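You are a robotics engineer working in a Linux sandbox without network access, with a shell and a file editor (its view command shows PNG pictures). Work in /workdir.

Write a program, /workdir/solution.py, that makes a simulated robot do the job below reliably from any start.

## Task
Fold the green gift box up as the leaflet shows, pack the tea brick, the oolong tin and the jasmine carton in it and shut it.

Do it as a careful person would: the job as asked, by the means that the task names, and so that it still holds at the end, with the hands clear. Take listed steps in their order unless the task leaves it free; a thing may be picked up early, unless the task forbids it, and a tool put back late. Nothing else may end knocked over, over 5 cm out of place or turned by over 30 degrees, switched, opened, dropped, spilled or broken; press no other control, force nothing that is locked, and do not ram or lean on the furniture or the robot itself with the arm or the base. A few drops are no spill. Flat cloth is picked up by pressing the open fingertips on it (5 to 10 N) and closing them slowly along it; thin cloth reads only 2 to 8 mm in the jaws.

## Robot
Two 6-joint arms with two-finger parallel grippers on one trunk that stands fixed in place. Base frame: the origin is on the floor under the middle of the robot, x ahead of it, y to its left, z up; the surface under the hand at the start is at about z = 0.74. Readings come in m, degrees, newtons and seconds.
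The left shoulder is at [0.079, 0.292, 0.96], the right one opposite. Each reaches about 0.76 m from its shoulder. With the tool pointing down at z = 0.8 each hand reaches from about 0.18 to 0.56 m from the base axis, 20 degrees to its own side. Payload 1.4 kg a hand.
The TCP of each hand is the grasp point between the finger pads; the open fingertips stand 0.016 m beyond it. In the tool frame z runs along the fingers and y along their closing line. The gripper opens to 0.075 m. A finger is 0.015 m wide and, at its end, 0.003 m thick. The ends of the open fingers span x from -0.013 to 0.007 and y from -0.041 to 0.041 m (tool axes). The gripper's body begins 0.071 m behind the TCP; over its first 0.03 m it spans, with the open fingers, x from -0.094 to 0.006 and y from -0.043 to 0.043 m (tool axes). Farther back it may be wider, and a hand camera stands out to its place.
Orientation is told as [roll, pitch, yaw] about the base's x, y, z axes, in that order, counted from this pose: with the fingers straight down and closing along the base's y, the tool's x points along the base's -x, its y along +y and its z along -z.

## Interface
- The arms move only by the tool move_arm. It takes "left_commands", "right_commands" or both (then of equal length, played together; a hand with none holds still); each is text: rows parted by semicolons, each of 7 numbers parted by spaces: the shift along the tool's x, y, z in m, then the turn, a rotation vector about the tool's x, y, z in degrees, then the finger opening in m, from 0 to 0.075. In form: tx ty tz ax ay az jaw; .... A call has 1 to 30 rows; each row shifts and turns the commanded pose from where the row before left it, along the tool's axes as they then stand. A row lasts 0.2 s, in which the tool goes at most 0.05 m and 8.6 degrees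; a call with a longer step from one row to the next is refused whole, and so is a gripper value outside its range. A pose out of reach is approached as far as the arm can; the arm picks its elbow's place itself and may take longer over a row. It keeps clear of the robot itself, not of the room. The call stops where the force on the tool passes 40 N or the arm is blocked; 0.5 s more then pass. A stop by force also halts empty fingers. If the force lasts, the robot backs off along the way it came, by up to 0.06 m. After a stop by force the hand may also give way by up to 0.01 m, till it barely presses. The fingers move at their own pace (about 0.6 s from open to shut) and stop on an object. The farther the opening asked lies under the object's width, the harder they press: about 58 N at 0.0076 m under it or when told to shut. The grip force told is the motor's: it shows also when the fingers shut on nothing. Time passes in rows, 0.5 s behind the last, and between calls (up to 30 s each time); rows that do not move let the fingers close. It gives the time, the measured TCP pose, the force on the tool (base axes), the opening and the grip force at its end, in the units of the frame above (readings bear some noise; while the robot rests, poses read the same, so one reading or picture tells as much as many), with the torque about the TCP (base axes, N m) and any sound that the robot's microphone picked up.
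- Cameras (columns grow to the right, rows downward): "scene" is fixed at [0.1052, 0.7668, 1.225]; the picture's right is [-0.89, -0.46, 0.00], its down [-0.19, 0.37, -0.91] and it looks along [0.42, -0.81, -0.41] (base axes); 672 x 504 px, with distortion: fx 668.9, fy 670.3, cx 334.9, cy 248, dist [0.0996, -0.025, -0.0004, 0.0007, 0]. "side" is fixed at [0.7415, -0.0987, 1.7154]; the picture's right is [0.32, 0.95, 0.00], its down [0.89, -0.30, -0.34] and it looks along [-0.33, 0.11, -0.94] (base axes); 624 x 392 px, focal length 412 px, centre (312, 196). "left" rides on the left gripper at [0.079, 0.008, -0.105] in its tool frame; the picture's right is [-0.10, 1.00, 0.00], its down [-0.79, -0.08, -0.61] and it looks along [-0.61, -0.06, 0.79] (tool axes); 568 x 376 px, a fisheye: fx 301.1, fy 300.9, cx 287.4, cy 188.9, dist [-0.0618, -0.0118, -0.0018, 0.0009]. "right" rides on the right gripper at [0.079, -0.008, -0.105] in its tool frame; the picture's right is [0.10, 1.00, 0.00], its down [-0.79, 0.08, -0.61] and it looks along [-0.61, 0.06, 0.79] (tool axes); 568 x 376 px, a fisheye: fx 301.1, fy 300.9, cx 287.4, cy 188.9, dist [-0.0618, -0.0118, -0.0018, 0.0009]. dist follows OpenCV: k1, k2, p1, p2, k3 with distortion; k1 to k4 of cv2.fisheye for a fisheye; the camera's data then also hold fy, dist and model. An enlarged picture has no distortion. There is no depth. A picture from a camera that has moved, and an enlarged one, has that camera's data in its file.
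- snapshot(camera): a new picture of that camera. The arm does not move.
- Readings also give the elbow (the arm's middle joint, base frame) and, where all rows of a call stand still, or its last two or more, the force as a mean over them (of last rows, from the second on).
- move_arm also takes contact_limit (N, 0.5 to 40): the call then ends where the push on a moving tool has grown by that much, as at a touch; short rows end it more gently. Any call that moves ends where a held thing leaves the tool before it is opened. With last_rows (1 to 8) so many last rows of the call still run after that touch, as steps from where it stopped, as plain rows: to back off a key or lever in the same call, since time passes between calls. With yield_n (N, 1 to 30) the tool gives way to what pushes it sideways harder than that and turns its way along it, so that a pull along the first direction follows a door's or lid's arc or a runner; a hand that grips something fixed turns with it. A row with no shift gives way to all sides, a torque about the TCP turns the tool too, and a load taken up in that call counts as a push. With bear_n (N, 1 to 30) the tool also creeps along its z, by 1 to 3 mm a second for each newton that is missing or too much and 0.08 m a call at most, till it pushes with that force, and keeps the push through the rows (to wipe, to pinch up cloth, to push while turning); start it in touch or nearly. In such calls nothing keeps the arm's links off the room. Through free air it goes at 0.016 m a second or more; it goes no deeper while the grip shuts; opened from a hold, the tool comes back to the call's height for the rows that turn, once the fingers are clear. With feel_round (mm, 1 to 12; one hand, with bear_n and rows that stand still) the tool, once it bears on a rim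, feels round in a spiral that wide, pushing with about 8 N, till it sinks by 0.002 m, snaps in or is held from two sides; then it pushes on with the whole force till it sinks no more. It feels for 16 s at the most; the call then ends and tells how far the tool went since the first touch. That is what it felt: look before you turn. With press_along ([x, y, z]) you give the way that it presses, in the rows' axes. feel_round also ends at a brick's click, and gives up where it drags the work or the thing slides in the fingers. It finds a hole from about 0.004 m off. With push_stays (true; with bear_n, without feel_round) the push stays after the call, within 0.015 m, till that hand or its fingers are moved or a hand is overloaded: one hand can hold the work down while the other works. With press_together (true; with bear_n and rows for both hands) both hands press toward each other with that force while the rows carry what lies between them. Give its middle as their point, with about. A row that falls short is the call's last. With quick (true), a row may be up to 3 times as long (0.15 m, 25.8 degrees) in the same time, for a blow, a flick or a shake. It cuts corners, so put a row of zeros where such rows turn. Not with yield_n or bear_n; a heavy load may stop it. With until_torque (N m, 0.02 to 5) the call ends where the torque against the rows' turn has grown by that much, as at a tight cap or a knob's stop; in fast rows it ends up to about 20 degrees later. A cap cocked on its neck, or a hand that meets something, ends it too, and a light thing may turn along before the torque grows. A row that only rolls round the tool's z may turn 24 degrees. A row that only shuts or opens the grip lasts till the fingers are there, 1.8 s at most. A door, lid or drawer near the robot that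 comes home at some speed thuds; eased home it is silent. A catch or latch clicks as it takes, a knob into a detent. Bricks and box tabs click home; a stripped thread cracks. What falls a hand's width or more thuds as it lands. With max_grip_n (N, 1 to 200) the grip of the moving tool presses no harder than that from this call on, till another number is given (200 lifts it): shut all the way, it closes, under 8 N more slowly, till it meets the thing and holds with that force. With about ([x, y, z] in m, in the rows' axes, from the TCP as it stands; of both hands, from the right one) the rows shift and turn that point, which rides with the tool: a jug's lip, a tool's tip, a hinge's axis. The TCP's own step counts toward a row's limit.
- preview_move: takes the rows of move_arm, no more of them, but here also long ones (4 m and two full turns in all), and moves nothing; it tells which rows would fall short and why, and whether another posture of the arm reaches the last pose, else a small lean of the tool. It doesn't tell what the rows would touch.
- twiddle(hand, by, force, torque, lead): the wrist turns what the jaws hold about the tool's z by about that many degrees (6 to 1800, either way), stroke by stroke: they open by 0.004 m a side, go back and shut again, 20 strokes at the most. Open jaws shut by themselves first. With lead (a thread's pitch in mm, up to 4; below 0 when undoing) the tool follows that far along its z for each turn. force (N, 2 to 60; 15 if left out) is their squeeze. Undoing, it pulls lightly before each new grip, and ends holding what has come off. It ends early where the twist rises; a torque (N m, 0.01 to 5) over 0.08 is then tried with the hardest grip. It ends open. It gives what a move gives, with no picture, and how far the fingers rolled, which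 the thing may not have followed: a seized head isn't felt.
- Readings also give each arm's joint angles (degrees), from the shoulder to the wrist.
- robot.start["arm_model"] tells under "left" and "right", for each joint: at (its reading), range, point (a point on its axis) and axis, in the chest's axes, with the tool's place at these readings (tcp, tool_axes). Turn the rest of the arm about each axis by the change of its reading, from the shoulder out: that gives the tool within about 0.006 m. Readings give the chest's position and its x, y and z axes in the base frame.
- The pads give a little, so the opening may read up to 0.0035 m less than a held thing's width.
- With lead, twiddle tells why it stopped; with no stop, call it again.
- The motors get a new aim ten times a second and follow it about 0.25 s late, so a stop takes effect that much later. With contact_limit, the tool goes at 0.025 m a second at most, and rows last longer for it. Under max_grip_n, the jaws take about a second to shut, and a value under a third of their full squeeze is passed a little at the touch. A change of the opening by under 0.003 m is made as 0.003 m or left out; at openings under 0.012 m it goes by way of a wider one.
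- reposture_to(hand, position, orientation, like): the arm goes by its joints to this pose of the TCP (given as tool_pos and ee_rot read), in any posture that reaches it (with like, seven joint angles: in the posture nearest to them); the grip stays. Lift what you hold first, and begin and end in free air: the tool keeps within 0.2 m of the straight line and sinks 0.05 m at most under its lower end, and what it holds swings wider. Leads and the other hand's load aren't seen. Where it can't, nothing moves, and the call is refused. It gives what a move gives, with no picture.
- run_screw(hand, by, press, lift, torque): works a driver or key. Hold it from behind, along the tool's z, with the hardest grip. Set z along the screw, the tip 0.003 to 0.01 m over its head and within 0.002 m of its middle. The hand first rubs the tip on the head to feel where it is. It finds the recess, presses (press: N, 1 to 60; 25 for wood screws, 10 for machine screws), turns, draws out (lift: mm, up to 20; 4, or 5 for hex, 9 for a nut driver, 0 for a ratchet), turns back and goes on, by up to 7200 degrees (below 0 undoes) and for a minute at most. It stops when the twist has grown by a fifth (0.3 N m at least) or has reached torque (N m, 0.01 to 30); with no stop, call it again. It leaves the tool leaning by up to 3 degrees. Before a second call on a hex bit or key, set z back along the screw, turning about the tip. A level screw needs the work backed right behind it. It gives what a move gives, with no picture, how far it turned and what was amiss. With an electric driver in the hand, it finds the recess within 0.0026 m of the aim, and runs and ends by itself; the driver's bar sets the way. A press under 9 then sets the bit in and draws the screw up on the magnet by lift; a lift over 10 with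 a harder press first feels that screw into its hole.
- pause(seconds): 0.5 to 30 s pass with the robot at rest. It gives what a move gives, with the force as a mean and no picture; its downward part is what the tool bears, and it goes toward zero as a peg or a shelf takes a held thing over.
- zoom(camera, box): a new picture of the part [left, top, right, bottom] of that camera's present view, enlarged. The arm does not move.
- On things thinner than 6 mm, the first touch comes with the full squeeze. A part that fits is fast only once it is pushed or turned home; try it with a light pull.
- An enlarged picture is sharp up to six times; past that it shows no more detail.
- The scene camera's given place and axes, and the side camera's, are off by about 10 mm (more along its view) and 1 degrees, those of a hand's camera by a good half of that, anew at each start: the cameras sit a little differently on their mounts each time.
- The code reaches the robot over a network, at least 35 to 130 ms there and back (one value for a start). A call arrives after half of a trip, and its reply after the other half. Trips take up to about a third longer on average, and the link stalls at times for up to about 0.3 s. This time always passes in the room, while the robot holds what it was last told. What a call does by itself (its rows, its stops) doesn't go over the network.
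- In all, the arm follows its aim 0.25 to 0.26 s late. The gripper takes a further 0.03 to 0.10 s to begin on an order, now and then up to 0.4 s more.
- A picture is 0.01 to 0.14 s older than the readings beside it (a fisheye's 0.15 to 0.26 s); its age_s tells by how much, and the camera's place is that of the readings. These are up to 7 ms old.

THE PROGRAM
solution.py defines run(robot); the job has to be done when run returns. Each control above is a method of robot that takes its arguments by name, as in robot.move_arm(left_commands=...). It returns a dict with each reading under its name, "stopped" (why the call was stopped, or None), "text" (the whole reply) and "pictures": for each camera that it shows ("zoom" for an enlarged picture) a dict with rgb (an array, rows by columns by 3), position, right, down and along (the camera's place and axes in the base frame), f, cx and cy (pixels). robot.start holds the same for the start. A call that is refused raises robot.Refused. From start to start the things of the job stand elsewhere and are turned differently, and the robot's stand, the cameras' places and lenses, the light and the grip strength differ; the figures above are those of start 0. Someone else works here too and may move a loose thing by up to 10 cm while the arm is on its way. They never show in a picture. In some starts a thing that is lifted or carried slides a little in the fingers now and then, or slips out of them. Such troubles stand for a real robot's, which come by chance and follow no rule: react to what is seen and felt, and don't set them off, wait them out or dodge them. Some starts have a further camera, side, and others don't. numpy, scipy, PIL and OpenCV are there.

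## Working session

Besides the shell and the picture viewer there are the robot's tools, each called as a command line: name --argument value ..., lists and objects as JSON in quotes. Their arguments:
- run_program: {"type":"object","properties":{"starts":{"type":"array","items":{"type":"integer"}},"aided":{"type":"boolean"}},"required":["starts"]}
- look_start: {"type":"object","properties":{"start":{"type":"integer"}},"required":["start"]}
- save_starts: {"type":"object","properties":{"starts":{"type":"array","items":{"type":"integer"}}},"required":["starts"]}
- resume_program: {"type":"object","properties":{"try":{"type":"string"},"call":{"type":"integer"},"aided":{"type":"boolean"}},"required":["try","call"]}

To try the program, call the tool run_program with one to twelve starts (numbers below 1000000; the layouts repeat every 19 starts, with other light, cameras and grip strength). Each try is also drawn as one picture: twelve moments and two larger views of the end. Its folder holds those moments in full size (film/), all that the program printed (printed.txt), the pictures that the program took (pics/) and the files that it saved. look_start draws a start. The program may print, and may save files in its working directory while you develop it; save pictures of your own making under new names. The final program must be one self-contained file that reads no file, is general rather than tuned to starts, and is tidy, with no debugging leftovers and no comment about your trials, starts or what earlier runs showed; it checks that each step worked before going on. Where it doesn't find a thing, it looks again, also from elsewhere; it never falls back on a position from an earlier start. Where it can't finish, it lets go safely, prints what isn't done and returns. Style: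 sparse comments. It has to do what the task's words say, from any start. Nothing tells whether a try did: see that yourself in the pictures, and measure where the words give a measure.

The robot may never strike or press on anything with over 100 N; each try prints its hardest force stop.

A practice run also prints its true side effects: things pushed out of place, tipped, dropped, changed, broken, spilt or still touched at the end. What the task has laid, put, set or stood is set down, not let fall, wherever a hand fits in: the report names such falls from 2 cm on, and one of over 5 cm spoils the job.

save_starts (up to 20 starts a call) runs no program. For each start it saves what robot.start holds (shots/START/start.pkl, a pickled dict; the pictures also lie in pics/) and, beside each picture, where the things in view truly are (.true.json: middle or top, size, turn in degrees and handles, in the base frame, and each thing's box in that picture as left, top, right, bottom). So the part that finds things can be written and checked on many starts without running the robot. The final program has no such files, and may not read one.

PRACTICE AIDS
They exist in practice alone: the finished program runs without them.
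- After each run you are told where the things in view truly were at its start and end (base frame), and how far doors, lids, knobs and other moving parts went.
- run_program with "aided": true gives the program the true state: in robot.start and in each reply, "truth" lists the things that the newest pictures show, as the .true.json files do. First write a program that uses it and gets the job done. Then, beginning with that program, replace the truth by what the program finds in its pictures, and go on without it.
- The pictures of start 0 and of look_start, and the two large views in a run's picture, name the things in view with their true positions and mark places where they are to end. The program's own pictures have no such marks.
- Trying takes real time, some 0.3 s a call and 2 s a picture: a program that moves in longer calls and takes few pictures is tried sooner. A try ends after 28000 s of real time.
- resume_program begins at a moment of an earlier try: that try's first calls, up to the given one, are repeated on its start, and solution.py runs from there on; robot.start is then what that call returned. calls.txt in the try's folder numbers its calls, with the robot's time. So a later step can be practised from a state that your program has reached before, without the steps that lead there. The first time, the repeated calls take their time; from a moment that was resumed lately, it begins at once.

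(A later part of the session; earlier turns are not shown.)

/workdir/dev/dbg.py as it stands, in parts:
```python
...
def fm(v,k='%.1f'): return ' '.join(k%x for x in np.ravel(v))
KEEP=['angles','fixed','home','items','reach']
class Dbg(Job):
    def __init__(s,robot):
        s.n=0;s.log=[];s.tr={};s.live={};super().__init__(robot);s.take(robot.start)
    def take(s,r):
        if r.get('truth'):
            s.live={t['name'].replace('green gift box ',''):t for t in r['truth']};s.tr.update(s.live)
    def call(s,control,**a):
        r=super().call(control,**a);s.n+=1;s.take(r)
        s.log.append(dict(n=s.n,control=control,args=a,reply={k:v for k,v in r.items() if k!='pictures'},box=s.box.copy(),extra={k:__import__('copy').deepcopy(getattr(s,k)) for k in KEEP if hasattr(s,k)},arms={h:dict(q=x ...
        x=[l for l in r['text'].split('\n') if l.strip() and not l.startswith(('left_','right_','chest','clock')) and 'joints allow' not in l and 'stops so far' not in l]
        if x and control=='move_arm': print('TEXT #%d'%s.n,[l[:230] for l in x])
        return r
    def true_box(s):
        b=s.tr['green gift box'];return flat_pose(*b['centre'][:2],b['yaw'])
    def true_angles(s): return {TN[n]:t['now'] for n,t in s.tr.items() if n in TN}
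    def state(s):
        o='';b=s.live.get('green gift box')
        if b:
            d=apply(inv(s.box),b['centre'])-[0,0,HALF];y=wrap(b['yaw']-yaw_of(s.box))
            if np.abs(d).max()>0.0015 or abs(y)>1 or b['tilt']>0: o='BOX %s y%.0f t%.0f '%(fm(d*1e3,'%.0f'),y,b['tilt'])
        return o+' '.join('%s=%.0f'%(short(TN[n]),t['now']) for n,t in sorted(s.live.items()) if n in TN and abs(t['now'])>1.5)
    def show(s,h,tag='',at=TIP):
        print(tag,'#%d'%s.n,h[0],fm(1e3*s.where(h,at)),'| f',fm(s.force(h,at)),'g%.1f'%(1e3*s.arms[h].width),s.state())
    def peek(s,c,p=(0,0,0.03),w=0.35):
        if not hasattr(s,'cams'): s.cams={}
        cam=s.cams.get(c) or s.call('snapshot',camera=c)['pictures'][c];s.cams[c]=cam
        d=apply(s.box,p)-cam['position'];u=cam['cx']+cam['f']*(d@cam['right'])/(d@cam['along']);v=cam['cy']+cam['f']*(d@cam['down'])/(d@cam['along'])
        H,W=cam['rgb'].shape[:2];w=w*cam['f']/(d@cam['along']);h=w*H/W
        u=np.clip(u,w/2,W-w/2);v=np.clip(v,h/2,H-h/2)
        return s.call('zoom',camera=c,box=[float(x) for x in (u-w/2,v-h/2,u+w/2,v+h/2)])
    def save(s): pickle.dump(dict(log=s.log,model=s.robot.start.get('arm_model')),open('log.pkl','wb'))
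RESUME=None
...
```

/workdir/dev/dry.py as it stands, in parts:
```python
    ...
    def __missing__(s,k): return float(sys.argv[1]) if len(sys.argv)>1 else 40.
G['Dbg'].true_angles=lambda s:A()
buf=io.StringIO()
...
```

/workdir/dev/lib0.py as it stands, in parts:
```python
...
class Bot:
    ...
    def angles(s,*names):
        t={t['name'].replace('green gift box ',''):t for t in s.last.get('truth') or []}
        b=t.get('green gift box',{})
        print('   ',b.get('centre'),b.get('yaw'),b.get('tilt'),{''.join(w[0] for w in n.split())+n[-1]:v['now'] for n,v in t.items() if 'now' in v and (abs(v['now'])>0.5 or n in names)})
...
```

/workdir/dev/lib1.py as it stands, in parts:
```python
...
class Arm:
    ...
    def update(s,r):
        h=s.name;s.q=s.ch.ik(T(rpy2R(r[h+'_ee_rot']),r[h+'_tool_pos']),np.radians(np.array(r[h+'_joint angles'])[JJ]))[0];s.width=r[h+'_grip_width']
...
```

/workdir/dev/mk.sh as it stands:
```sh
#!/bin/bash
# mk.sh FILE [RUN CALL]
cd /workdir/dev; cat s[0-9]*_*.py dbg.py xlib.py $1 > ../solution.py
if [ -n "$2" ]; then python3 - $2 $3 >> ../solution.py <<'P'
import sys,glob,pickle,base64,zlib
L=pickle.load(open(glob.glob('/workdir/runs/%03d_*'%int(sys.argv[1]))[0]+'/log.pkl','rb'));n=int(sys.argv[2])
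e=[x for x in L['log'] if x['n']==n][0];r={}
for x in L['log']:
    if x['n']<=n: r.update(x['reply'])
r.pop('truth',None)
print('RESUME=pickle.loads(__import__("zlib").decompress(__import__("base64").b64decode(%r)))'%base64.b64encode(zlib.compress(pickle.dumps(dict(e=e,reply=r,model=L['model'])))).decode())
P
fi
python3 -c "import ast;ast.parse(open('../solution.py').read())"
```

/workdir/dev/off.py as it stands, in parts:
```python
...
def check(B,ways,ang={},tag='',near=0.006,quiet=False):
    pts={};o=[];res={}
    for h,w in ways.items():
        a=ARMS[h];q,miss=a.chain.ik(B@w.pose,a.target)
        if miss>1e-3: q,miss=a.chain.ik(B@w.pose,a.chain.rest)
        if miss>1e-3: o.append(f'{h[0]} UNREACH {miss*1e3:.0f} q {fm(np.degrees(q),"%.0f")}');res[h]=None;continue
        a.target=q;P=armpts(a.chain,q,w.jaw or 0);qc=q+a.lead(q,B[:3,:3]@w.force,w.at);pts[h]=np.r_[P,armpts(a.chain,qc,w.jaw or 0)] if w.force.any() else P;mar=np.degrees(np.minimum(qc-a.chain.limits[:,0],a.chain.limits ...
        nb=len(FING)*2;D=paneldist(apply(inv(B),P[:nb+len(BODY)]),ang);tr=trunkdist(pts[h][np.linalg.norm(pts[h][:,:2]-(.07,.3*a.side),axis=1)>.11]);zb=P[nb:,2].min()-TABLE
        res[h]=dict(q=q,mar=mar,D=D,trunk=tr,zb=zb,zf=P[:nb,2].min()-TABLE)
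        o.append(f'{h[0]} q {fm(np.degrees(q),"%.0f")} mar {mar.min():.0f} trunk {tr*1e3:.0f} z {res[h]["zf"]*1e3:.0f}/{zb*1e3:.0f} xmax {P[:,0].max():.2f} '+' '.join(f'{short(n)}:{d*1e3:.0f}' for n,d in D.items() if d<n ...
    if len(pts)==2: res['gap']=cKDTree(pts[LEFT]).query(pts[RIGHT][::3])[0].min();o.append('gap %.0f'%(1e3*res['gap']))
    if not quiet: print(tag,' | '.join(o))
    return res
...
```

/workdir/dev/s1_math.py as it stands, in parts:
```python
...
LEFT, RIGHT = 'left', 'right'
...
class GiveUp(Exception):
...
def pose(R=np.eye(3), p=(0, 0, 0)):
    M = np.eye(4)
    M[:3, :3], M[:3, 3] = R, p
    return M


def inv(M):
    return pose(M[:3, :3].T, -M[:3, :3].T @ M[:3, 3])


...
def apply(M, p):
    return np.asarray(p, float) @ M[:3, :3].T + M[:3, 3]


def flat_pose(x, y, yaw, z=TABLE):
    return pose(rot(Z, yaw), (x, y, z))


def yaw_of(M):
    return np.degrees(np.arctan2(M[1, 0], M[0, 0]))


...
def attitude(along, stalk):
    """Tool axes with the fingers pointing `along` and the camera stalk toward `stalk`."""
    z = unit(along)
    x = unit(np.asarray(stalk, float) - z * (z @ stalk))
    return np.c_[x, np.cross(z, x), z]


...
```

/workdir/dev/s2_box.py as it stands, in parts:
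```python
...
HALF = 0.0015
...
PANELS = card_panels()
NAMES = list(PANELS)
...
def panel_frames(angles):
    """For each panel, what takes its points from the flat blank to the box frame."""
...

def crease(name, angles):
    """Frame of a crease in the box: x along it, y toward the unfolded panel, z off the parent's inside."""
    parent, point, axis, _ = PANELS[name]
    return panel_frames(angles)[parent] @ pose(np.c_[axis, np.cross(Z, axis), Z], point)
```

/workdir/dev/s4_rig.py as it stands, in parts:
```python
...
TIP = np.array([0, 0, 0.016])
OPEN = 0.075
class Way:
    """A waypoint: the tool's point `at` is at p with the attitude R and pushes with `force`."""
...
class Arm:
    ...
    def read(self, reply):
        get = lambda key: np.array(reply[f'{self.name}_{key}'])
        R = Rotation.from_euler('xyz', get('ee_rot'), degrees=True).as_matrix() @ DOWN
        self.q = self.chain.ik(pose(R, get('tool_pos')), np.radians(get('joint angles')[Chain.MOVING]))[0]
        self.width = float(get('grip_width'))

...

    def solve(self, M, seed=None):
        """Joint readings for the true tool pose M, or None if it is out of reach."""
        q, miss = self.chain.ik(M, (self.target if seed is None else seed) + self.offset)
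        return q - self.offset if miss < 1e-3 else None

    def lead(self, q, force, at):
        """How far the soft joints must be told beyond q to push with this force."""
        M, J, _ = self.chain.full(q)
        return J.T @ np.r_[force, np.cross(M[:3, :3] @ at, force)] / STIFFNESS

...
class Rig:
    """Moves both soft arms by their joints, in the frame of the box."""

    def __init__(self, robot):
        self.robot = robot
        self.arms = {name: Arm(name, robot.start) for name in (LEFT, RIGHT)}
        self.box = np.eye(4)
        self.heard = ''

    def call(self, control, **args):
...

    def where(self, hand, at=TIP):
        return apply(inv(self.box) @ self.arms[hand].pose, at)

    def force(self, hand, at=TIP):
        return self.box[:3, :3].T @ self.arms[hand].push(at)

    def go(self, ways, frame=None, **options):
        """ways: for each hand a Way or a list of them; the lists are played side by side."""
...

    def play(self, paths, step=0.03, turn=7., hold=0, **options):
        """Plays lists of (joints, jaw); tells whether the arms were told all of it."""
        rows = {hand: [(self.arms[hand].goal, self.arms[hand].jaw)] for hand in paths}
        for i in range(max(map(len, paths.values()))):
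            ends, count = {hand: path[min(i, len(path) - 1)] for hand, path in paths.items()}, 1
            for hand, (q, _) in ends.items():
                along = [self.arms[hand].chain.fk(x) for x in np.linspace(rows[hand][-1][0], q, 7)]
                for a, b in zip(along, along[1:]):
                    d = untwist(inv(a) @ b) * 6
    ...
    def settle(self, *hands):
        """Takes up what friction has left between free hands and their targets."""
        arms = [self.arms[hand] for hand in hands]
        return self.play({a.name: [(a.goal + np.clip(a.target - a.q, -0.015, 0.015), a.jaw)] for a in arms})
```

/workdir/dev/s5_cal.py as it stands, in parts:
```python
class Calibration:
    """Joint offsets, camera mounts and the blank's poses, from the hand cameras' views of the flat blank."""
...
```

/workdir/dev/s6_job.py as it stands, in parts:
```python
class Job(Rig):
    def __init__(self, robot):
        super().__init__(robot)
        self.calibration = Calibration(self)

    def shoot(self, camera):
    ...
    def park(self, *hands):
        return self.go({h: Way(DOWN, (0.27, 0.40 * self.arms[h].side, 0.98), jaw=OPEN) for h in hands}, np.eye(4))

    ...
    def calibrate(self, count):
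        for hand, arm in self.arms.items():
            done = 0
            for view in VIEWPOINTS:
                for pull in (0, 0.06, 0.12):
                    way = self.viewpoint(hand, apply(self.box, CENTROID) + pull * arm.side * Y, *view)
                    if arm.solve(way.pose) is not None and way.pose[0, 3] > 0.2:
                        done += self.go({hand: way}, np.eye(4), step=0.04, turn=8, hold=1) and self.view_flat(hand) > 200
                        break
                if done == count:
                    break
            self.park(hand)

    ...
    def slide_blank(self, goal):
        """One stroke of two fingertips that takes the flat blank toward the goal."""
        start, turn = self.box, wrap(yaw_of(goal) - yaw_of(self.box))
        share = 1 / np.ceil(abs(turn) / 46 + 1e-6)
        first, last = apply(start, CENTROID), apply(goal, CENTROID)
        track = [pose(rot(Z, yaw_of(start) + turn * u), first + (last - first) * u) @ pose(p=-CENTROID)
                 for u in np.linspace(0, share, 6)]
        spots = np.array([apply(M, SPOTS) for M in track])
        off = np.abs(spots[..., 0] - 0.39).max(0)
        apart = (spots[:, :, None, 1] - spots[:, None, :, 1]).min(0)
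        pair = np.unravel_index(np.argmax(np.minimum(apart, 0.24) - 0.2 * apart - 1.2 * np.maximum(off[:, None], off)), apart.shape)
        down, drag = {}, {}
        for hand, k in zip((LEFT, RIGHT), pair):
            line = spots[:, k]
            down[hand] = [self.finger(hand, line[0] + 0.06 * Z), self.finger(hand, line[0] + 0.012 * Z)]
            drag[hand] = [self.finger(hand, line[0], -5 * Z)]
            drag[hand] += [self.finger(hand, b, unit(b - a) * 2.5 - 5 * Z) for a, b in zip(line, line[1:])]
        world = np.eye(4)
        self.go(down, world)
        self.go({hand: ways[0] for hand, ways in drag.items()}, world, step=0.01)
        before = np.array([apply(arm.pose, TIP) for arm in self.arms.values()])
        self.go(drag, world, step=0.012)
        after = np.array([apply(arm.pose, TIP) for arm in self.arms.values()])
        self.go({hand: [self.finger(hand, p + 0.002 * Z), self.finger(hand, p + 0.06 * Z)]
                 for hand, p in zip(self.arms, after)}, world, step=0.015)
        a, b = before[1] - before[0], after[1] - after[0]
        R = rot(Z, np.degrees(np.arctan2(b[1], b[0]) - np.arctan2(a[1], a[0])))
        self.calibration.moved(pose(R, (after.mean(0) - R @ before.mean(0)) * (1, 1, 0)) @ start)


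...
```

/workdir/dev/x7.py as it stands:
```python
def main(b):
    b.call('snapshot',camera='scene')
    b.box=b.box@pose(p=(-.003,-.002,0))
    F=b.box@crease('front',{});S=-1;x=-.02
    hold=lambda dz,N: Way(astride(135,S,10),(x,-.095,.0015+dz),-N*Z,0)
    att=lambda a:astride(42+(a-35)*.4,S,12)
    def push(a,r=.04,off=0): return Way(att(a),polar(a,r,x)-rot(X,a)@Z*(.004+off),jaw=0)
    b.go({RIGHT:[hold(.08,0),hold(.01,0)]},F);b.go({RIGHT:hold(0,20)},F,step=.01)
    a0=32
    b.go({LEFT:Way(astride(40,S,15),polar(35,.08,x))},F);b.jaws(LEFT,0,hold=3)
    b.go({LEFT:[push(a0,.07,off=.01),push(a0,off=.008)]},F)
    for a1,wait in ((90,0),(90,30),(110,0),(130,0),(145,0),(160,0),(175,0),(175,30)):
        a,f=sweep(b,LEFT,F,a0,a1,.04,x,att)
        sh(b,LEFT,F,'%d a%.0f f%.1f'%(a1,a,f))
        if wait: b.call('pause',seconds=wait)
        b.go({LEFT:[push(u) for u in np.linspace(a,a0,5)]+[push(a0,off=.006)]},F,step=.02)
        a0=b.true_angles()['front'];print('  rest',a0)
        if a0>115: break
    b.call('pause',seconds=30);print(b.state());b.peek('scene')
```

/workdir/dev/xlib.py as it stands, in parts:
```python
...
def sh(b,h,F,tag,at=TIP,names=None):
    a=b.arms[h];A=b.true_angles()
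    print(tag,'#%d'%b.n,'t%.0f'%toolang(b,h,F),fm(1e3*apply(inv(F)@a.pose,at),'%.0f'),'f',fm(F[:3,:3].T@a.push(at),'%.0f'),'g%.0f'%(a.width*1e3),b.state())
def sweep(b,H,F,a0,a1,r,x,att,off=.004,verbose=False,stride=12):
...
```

```bash
cd /workdir/dev
python3 - <<'E'
s=open('x7.py').read()
s=s.replace("((90,0),(90,30),(110,0),(130,0),(145,0),(160,0),(175,0),(175,30))","((115,0),(115,0),(115,0),(115,5),(115,15),(115,30),(115,60),(115,120),(115,240))")
s=s.replace("if wait: b.call('pause',seconds=wait)","for _ in range(int(np.ceil(wait/30))): b.call('pause',seconds=min(wait,30))")
s=s.replace("        sh(b,LEFT,F,'%d a%.0f f%.1f'%(a1,a,f))\n","        t0=b.true_angles()['front']\n").replace("        b.go({LEFT:[push(u)","        t1=b.true_angles()['front'];b.go({LEFT:[push(u)").replace("print('  rest',a0)","print(wait,t0,t1,'rest',a0)")
s=s.replace("    b.call('pause',seconds=30);print(b.state());b.peek('scene')","    for _ in range(4): b.call('pause',seconds=30);b.call('snapshot',camera='scene');print(b.true_angles()['front'])")
open('x7.py','w').write(s)
E
./mk.sh x7.py 25 101; python3 dry.py 50
```

```text
dry: 14 lines []
```

resume_program --try "025_start1" --call 101 --aided true

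```text
start 1: the program ran to its end; ended at 918 s after 140 calls; force stops 0; side effects: gift box is still touched; picture: runs/029_start1/film.png
truly, at the start (base frame, m): green gift box middle [0.416, -0.169, 0.741], turned 175.0 degrees; tea brick middle [0.422, 0.198, 0.75], turned -94.0 degrees; green gift box inside top [0.415, -0.173, 0.743], turned 175.0 degrees; oolong tin middle [0.396, 0.279, 0.751], turned -149.0 degrees; jasmine carton middle [0.462, -0.5, 0.751], turned 97.0 degrees; green gift box right back ear middle [0.296, -0.241, 0.741], turned to 0.0 degrees (shut 90.0, open 0.0); green gift box right outer wall middle [0.294, -0.159, 0.741], turned to -0.0 degrees (shut 90.0, open 0.0); green gift box back wall middle [0.409, -0.252, 0.741], turned to -0.0 degrees (shut 90.0, open 0.0); green gift box right lid wing middle [0.299, -0.325, 0.741], turned to 0.0 degrees (shut 90.0, open 0.0); green gift box right wall top middle [0.261, -0.156, 0.741], turned to 0.0 degrees (shut 90.0, open 0.0); green gift box right inner wall middle [0.23, -0.153, 0.741], turned to 0.0 degrees (shut 90.0, open 0.0); green gift box lid middle [0.402, -0.333, 0.741], turned to -0.0 degrees (shut 90.0, open 0.0); green gift box right front ear middle [0.309, -0.078, 0.741], turned to -0.0 degrees (shut 90.0, open 0.0); green gift box front wall middle [0.423, -0.087, 0.741], turned to 0.0 degrees (shut 90.0, open 0.0); green gift box tuck flap middle [0.395, -0.41, 0.741], turned to -0.0 degrees (shut 90.0, open 0.0); green gift box left back ear middle [0.522, -0.26, 0.741], turned to 0.0 degrees (shut 90.0, open 0.0)
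truly, at the end (base frame, m): green gift box middle [0.39, -0.004, 0.741], turned 179.0 degrees; tea brick middle [0.422, 0.198, 0.75], turned -94.0 degrees; green gift box inside top [0.39, -0.008, 0.743], turned 179.0 degrees; oolong tin middle [0.396, 0.279, 0.751], turned -149.0 degrees; jasmine carton middle [0.462, -0.5, 0.751], turned 97.0 degrees; green gift box back wall middle [0.389, -0.087, 0.742], turned to 0.1 degrees (shut 90.0, open 0.0); green gift box front wall middle [0.391, 0.063, 0.767], turned to 63.0 degrees (shut 90.0, open 0.0); green gift box right back ear middle [0.275, -0.084, 0.742], turned to 0.1 degrees (shut 90.0, open 0.0); green gift box right front ear middle [0.277, 0.064, 0.766], turned to 0.0 degrees (shut 90.0, open 0.0); green gift box lid middle [0.388, -0.169, 0.742], turned to -0.2 degrees (shut 90.0, open 0.0); green gift box right outer wall middle [0.267, -0.002, 0.742], turned to 0.2 degrees (shut 90.0, open 0.0); green gift box right lid wing middle [0.284, -0.168, 0.742], turned to 0.0 degrees (shut 90.0, open 0.0); green gift box left back ear middle [0.502, -0.087, 0.742], turned to 0.1 degrees (shut 90.0, open 0.0); green gift box right wall top middle [0.235, -0.002, 0.742], turned to -0.1 degrees (shut 90.0, open 0.0); green gift box left front ear middle [0.505, 0.061, 0.766], turned to 0.1 degrees (shut 90.0, open 0.0); green gift box left outer wall middle [0.512, -0.006, 0.742], turned to 0.1 degrees (shut 90.0, open 0.0)
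truly, parts that move: green gift box right back ear turns from 90 (shut) to 0 (open) degrees: 0 at the start, 0 to 0.1 on the way, 0.1 at the end; green gift box right outer wall turns from 90 (shut) to 0 (open) degrees: -0 at the start, -0 to 0.6 on the way, 0.2 at the end; green gift box back wall turns from 90 (shut) to 0 (open) degrees: -0 at the start, -0 to 1.1 on the way, 0.1 at the end; green gift box right lid wing turns from 90 (shut) to 0 (open) degrees: 0 at the start, 0 to 0.2 on the way, 0 at the end; green gift box right wall top turns from 90 (shut) to 0 (open) degrees: 0 at the start, -0.1 to 0 on the way, -0.1 at the end; green gift box right inner wall turns from 90 (shut) to 0 (open) degrees: 0 at the start, 0 to 0 on the way, -0 at the end; green gift box lid turns from 90 (shut) to 0 (open) degrees: -0 at the start, -0.2 to -0 on the way, -0.2 at the end; green gift box right front ear turns from 90 (shut) to 0 (open) degrees: -0 at the start, -0 to -0 on the way, 0 at the end
0 107.3 107.3 rest 57.6
0 106.7 106.7 rest 60.3
0 107.4 107.4 rest 61.1
5 108.0 108.1 rest 63.1
15 106.8 107.3 rest 63.1
30 107.5 107.7 rest 63.1
60 106.7 107.9 rest 63.2
120 106.0 104.8 rest 63.2
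240 103.5 105.4 rest 63.2
63.1
63.1
63.1
63.0
```

```bash
cd /workdir/dev
python3 - <<'E'
s=open('s2_box.py').read()
a=s.index("def crease(name")
s=s[:a]+'''class Crease:
    """A crease in the base frame. Angles count from the unfolded panel, x along the crease."""

    def __init__(self, box, name, angles):
        parent, point, axis, _ = PANELS[name]
        frame = box @ panel_frames(angles)[parent]
        self.origin, self.up = apply(frame, point), frame[:3, 2]
        axis = frame[:3, :3] @ axis
        self.out, self.ahead = np.cross(self.up, axis), axis * np.sign(axis @ (1, 0, 1))

    def ray(self, angle):
        return np.cos(np.radians(angle)) * self.out + np.sin(np.radians(angle)) * self.up

    def point(self, angle, radius, x=0., outside=0.):
        return self.origin + radius * self.ray(angle) - outside * self.ray(angle + 90) + x * self.ahead

    def angle(self, p):
        return (np.degrees(np.arctan2((p - self.origin) @ self.up, (p - self.origin) @ self.out)) + 90) % 360 - 90

    def astride(self, angle, pitch=0.):
        """Tool axes with a finger on either face of the panel, the wrist drawn toward the robot by pitch."""
        return attitude(self.ahead * np.tan(np.radians(pitch)) - self.ray(angle), -self.ahead)


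'''
open('s2_box.py','w').write(s)
s=open('s4_rig.py').read()
s=s.replace('''"""Moves both soft arms by their joints, in the frame of the box."""''','''"""Moves both soft arms by their joints."""''')
a=s.index("    def where(self");c=s.index("    def play(")
s=s[:a]+'''    def go(self, ways, **options):
        """ways: for each hand a Way or a list of them; the lists are played side by side."""
        paths = {}
        for hand, way in ways.items():
            arm, paths[hand] = self.arms[hand], []
            q, jaw = arm.target, arm.jaw
            for w in way if isinstance(way, list) else [way]:
                q, jaw = arm.solve(w.pose, q), jaw if w.jaw is None else w.jaw
                if q is None:
                    raise GiveUp(f'the {hand} hand cannot reach a pose that it needs')
                paths[hand].append((q + arm.lead(q, w.force, w.at), jaw))
            arm.target = q
        return self.play(paths, **options)

'''+s[c:]
s=s.replace("        self.box = np.eye(4)\n","")
s=s.replace("""    def solve(self, M, seed=None):""","""    def place(self, at=TIP):
        return apply(self.pose, at)

    def solve(self, M, seed=None):""")
open('s4_rig.py','w').write(s)
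s=open('s6_job.py').read()
s=s.replace(", np.eye(4))",")").replace(", np.eye(4), step",", step").replace("        world = np.eye(4)\n","").replace(", world)",")").replace(", world, step",", step")
s=s.replace("        self.calibration = Calibration(self)\n","        self.box, self.angles = np.eye(4), dict.fromkeys(NAMES, 0.)\n        self.calibration = Calibration(self)\n")
s=s.replace("apply(arm.pose, TIP)","arm.place()")
open('s6_job.py','w').write(s)
s=open('dbg.py').read()
s=s.replace("fm(1e3*s.where(h,at)),'| f',fm(s.force(h,at))","fm(1e3*apply(inv(s.box),s.arms[h].place(at)),'%.0f'),'| f',fm(s.arms[h].push(at)@s.box[:3,:3],'%.0f')").replace("'g%.1f'","'g%.0f'")
open('dbg.py','w').write(s)
s=open('off.py').read()
s=s.replace("B@w.pose","w.pose").replace("B[:3,:3]@w.force","w.force")
open('off.py','w').write(s)
E
grep -n "np.eye(4)\|world" s6_job.py; : > xlib.py
cat > t7.py <<'E'
from off import *
for bx in (.34,.38):
  B=flat_pose(bx,0,180);c=Crease(B,'back',{});print('box x',bx)
  hold=Way(c.astride(138,10),c.point(180,.075,.02,-.0015)+.003*Z,-20*Z,0)
  for r,a,t,f in ((.225,1,40,0),(.2,2,40,1),(.185,15,33,2),(.15,35,28,2),(.1,52,25,3),(.042,65,25,5),(.042,90,35,7),(.042,120,55,9),(.042,135,65,10),(.042,155,75,20)):
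    w=Way(c.astride(t,10),c.point(a,r,.02,.004),f*c.ray(a+90),0)
    check(B,{RIGHT:w,**({LEFT:hold} if a in(1,90,120,135) else {})},{'back':a,'tuck':20},'%d %d'%(r*1e3,a))
E
python3 t7.py
```

```text
4:        self.box, self.angles = np.eye(4), dict.fromkeys(NAMES, 0.)
box x 0.34
225 1 r q -21 46 115 30 40 -22 mar 38 trunk 90 z -1/13 xmax 0.45  | l q 24 41 128 -24 53 40 mar 44 trunk 75 z 1/17 xmax 0.44 base:-1 | gap 296
200 2 r q -17 43 119 23 39 -15 mar 37 trunk 89 z 2/16 xmax 0.45 tuck:3
185 15 r q -16 39 119 29 33 -14 mar 29 trunk 85 z 43/47 xmax 0.45 tuck:2
150 35 r q -8 31 126 17 28 2 mar 24 trunk 85 z 82/79 xmax 0.44 lid:-0 tuck:-0
100 52 r q 2 32 134 -12 28 25 mar 23 trunk 85 z 75/68 xmax 0.45 lid:-0 tuck:2
42 65 r q 10 42 135 -35 32 38 mar 27 trunk 86 z 35/28 xmax 0.44 back:0
42 90 r q 16 34 133 -22 43 36 mar 38 trunk 85 z 41/48 xmax 0.44 back:0 | l q 24 41 128 -24 53 40 mar 44 trunk 75 z 1/17 xmax 0.44 base:-1 | gap 80
42 120 r q 27 29 123 0 65 36 mar 52 trunk 82 z 38/72 xmax 0.44 back:1 | l q 24 41 128 -24 53 40 mar 44 trunk 75 z 1/17 xmax 0.44 base:-1 | gap 52
42 135 r q 32 31 116 10 75 37 mar 59 trunk 80 z 32/78 xmax 0.44 back:1 | l q 24 41 128 -24 53 40 mar 44 trunk 75 z 1/17 xmax 0.44 base:-1 | gap 38
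42 155 r q 37 36 108 20 84 39 mar 66 trunk 68 z 21/78 xmax 0.44 back:1
box x 0.38
225 1 r q -19 50 105 33 40 -18 mar 38 trunk 99 z -1/13 xmax 0.49  | l q 22 45 117 -16 52 38 mar 55 trunk 97 z 1/17 xmax 0.48 base:-1 | gap 296
200 2 r q -15 47 109 27 39 -12 mar 37 trunk 104 z 2/16 xmax 0.49 tuck:3
185 15 r q -14 44 109 31 33 -11 mar 29 trunk 110 z 43/47 xmax 0.49 tuck:2
150 35 r q -7 36 116 20 28 4 mar 24 trunk 125 z 82/79 xmax 0.48 lid:-0 tuck:-0
100 52 r q 2 37 123 -6 28 24 mar 23 trunk 125 z 75/68 xmax 0.49 lid:-0 tuck:2
42 65 r q 9 45 124 -26 31 36 mar 26 trunk 108 z 35/28 xmax 0.48 back:0
42 90 r q 14 39 122 -14 42 34 mar 37 trunk 123 z 41/48 xmax 0.49 back:0 | l q 22 45 117 -16 52 38 mar 55 trunk 97 z 1/17 xmax 0.48 base:-1 | gap 79
42 120 r q 24 35 113 6 64 33 mar 59 trunk 120 z 38/72 xmax 0.49 back:1 | l q 22 45 117 -16 52 38 mar 55 trunk 97 z 1/17 xmax 0.48 base:-1 | gap 50
42 135 r q 29 37 106 16 74 34 mar 69 trunk 117 z 32/78 xmax 0.49 back:1 | l q 22 45 117 -16 52 38 mar 55 trunk 97 z 1/17 xmax 0.48 base:-1 | gap 36
42 155 r q 34 41 97 25 83 36 mar 66 trunk 103 z 21/78 xmax 0.48 back:1
```

```bash
cd /workdir/dev; cat > s7_fold.py <<'E'
class Folder(Job):
    def crease(self, name):
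        return Crease(self.box, name, self.angles)

    def pinch(self, hand, name, length, tilt, pitch=0, x=0.):
        """Takes a lying panel between its crease and its edge and tips the hand to raise it."""
        crease, arm = self.crease(name), self.arms[hand]
        inside = min((OPEN - length) * 0.6, 0.013)

        def way(tip, width, inside, press=0., lift=0., jaw=None, share=0.):
            R = crease.astride(90 + tip, pitch)
            inner = finger(R, -crease.out, width)
            way = Way(R, crease.point(180, inside, x) + (HALF + lift) * Z, -press * Z, jaw, inner)
            way.at = inner + (TIP - inner) * share
            return way

        self.go({hand: [way(-3, OPEN, inside, lift=0.065, jaw=OPEN), way(-3, OPEN, inside, lift=0.004)]})
        self.settle(hand)
        self.go({hand: way(-3, OPEN, inside, 22, share=0.2)}, step=0.01)
        self.go({hand: way(-3, length + inside - 0.002, inside - 0.002, 22, jaw=0.03, share=0.2)}, hold=5, max_grip_n=16)
        held = arm.width > length * np.cos(np.radians(self.angles[name])) - 0.008
        for tip, grip in ((10, 16), (tilt, 22)):
            held = held and self.go({hand: way(tip, arm.width, 0.003, 21)}, step=0.005, turn=3, max_grip_n=grip)
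        if held:
            self.call('pause', seconds=4)
        else:
            tilt = 0
        self.go({hand: way(tilt, OPEN, 0.006, 2, jaw=OPEN)}, hold=2)
        self.go({hand: [way(0, OPEN, inside, lift=0.01), way(0, OPEN, inside, lift=0.08)]})
        return held

    def sweep(self, hand, crease, start, end, way, stride=12):
        """Pushes a panel round, each step with the force that the last one took; way(angle, force)."""
        arm, angle, force = self.arms[hand], start, 0.
        for _ in range(int((end - start) / stride) + 8):
            aim = way(min(angle + stride, end), force + 0.8)
            if not self.go({hand: aim}, step=0.012):
                return None
            asked = min(angle + stride, end)
            angle = asked + crease.angle(arm.place(aim.at)) - crease.angle(apply(aim.pose, aim.at))
            force = np.clip(arm.push(aim.at) @ crease.ray(angle + 90), 0, 21)
            if angle > end - 1.5:
                break
        return angle

    def fold_back_wall(self, end):
        """The left hand holds the base while the right one gets under the lid and lays the back wall over."""
        crease, rest = self.crease('back'), self.angles['back']

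        def holder(lift, press=0.):
            return Way(crease.astride(138, 10), crease.point(180, 0.075, 0.02) + (HALF + lift) * Z, -press * Z, 0)

        def under(radius, angle, tool, force=0., gap=0.):
            inward = np.interp(angle, (95, 120), (0.15, 0.5))
            push = force * (crease.ray(angle + 90) - inward * crease.ray(angle))
            return Way(crease.astride(tool, 10), crease.point(angle, radius, 0.02, 0.004 + gap), push, 0)

        def pusher(angle, force=0., gap=0.):
            return under(0.042, angle, np.interp(angle, (65, 90, 120, 155), (25, 35, 55, 75)), force, gap)

        self.go({LEFT: [holder(0.08), holder(0.01)]})
        self.go({LEFT: holder(0, 20)}, step=0.01)
        if rest < 60:
            self.go({RIGHT: [under(0.25, 18, 40), under(0.235, 2.2, 40)]})
            self.settle(RIGHT)
            self.go({RIGHT: [under(0.2, 2.2, 40), under(0.185, 15, 33, 2), under(0.15, 35, 28, 2),
                             under(0.1, 52, 25, 3), pusher(62, 4)]}, step=0.015)
        else:
            self.go({RIGHT: [under(0.2, 35, 30), pusher(rest - 25), pusher(rest, gap=0.005)]})
        reached = self.sweep(RIGHT, crease, max(rest, 62), 130, pusher)
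        self.go({LEFT: [holder(0.004), Way(crease.astride(138, 10), crease.point(168, 0.27, 0.02))]})
        reached = reached and self.sweep(RIGHT, crease, reached, end, pusher, 8)
        self.call('pause', seconds=8)
        self.go({RIGHT: [pusher(angle) for angle in np.linspace(reached or 120, 65, 6)] + [under(0.2, 35, 30)]}, step=0.015)

    def fold_front_wall(self, end):
        """The left hand takes the front wall by its faces and lays it over."""
        crease, rest = self.crease('front'), self.angles['front']

        def way(angle, down=0., jaw=0., radius=0.041, force=0.):
            R = crease.astride(np.interp(angle, (38, 122, 155), (38, 122, 108)), 15)
            push = force * (crease.ray(angle + 90) - 0.6 * crease.ray(angle)) - down * Z
            return Way(R, crease.point(angle, radius, 0.02, HALF + jaw / 2 * (angle < 122)), push, jaw, finger(R, crease.out, jaw))

        self.go({LEFT: [way(max(rest, 50), jaw=0.026, radius=0.12), way(rest, jaw=0.026, radius=0.075), way(rest, jaw=0.026)]})
        self.settle(LEFT)
        self.go({LEFT: way(max(rest, 38), 4)}, hold=4, max_grip_n=200)
        self.go({LEFT: [way(a, np.interp(a, (40, 90, 122), (5, 8, 14))) for a in np.linspace(max(rest, 38), 122, 7)]}, step=0.008, turn=5)
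        reached = self.sweep(LEFT, crease, 122, end, lambda a, f: way(a, 0, 0.022, force=max(f, 7)), 8)
        self.call('pause', seconds=8)
        self.go({LEFT: [way(a, jaw=0.03) for a in np.linspace(reached or 122, 88, 6)] + [way(88, jaw=0.03, radius=0.1)]}, step=0.012)


def finger(R, toward, width):
    """The inside of that fingertip which lies on the side `toward`, in tool axes."""
    return TIP + Y * np.sign(R[:, 1] @ toward) * width / 2


E
python3 - <<'E'
s=open('dbg.py').read()
s=s.replace("class Dbg(Job):","class Dbg(TOP):").replace("KEEP=[","TOP=[c for c in (globals().get(n) for n in ('Job','Folder','Packer','Task')) if c][-1]\nKEEP=['fix',")
s=s.replace("s.n=0;","s.n=0;s.trace=[];")
s=s.replace("    def true_box(s):",'''    def play(s,paths,**k):
        ok=super().play(paths,**k);f=__import__('sys')._getframe(1)
        while f.f_code.co_name in ('go','jaws','settle','<lambda>','sweep'): f=f.f_back
        s.trace.append('#%d %s:%d '%(s.n,f.f_code.co_name,f.f_lineno)+' '.join('%s %s f %s g%.0f'%(h[0],fm(1e3*apply(inv(s.box),s.arms[h].place()),'%.0f'),fm(s.arms[h].push()@s.box[:3,:3],'%.0f'),1e3*s.arms[h].width) for h in paths)+('' if ok else ' STOP')+' | '+s.state())
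        return ok
    def cheat(s,tag=''):
        s.call('snapshot',camera='scene');T=s.true_box()
        if not hasattr(s,'fix'): s.fix=s.box[:3,3]-T[:3,3]
        s.box=pose(p=s.fix)@T;s.angles.update(s.true_angles());print(tag,'#%d'%s.n,fm(T[:2,3]*1e3,'%.0f'),'%.0f'%yaw_of(T),s.state())
    def true_box(s):''')
s=s.replace("d=apply(inv(s.box),b['centre'])-[0,0,HALF]","d=apply(inv(s.box),b['centre']+getattr(s,'fix',np.zeros(3)))-[0,0,HALF]")
s=s.replace("    def save(s): ","    def save(s): open('trace.txt','w').write('\\n'.join(s.trace)+'\\n');")
open('dbg.py','w').write(s)
E
cat > x8.py <<'E'
def main(b):
    b.cheat();print(b.pinch(RIGHT,'tuck',.0508,40,x=.0));b.cheat('tuck')
    b.fold_back_wall(160);b.cheat('back');b.peek('scene');b.park(RIGHT)
    for i in range(3):
        print(b.pinch(LEFT,'front',.0575,30,15*(i>0),.02));b.cheat('front')
        if b.angles['front']>24: break
    b.fold_front_wall(160);b.park(LEFT);b.cheat('front');b.peek('scene')
E
sed -i "s/G\['Dbg'\].true_angles=lambda s:A()/G['Dbg'].true_angles=lambda s:A();G['Dbg'].true_box=lambda s:s.box/" dry.py
./mk.sh x8.py 18 68; python3 dry.py
```

```text
dry: 12 lines ["front #117 386 -10 180  >> GIVEUP the left hand cannot reach a pose that it needs [('main', 748), ('fold_front_wall', 671), ('go', 401)]"]
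```

```bash
cd /workdir; ls; ls dev; wc -l dev/s*.py
```

```text
dev
pics
runs
shots
solution.py
start0
view
box.py
cal1.py
cal2.py
cal3.py
cal_6.pkl
cal_7.pkl
cals.py
cam.py
dbg.py
dry.py
dv.py
e1.py
e10.py
e11.py
e12.py
e2.py
e3.py
e4.py
e5.py
e6.py
e7.py
e8.py
e9.py
flat.py
geo.py
kin.py
lib0.py
lib1.py
mk.sh
mont.py
off.py
old
rect.py
s1_math.py
s2_box.py
s3_flat.py
s4_rig.py
s5_cal.py
s6_job.py
s7_fold.py
stiff.py
t1.py
t2.py
t3.py
t4.py
t5.py
t6.py
t7.py
v.py
x1.py
x2.py
x3.py
x4.py
x5.py
x6.py
x7.py
x8.py
xlib.py
  163 dev/s1_math.py
  101 dev/s2_box.py
   59 dev/s3_flat.py
  122 dev/s4_rig.py
   48 dev/s5_cal.py
   87 dev/s6_job.py
   98 dev/s7_fold.py
   21 dev/stiff.py
  699 total
```

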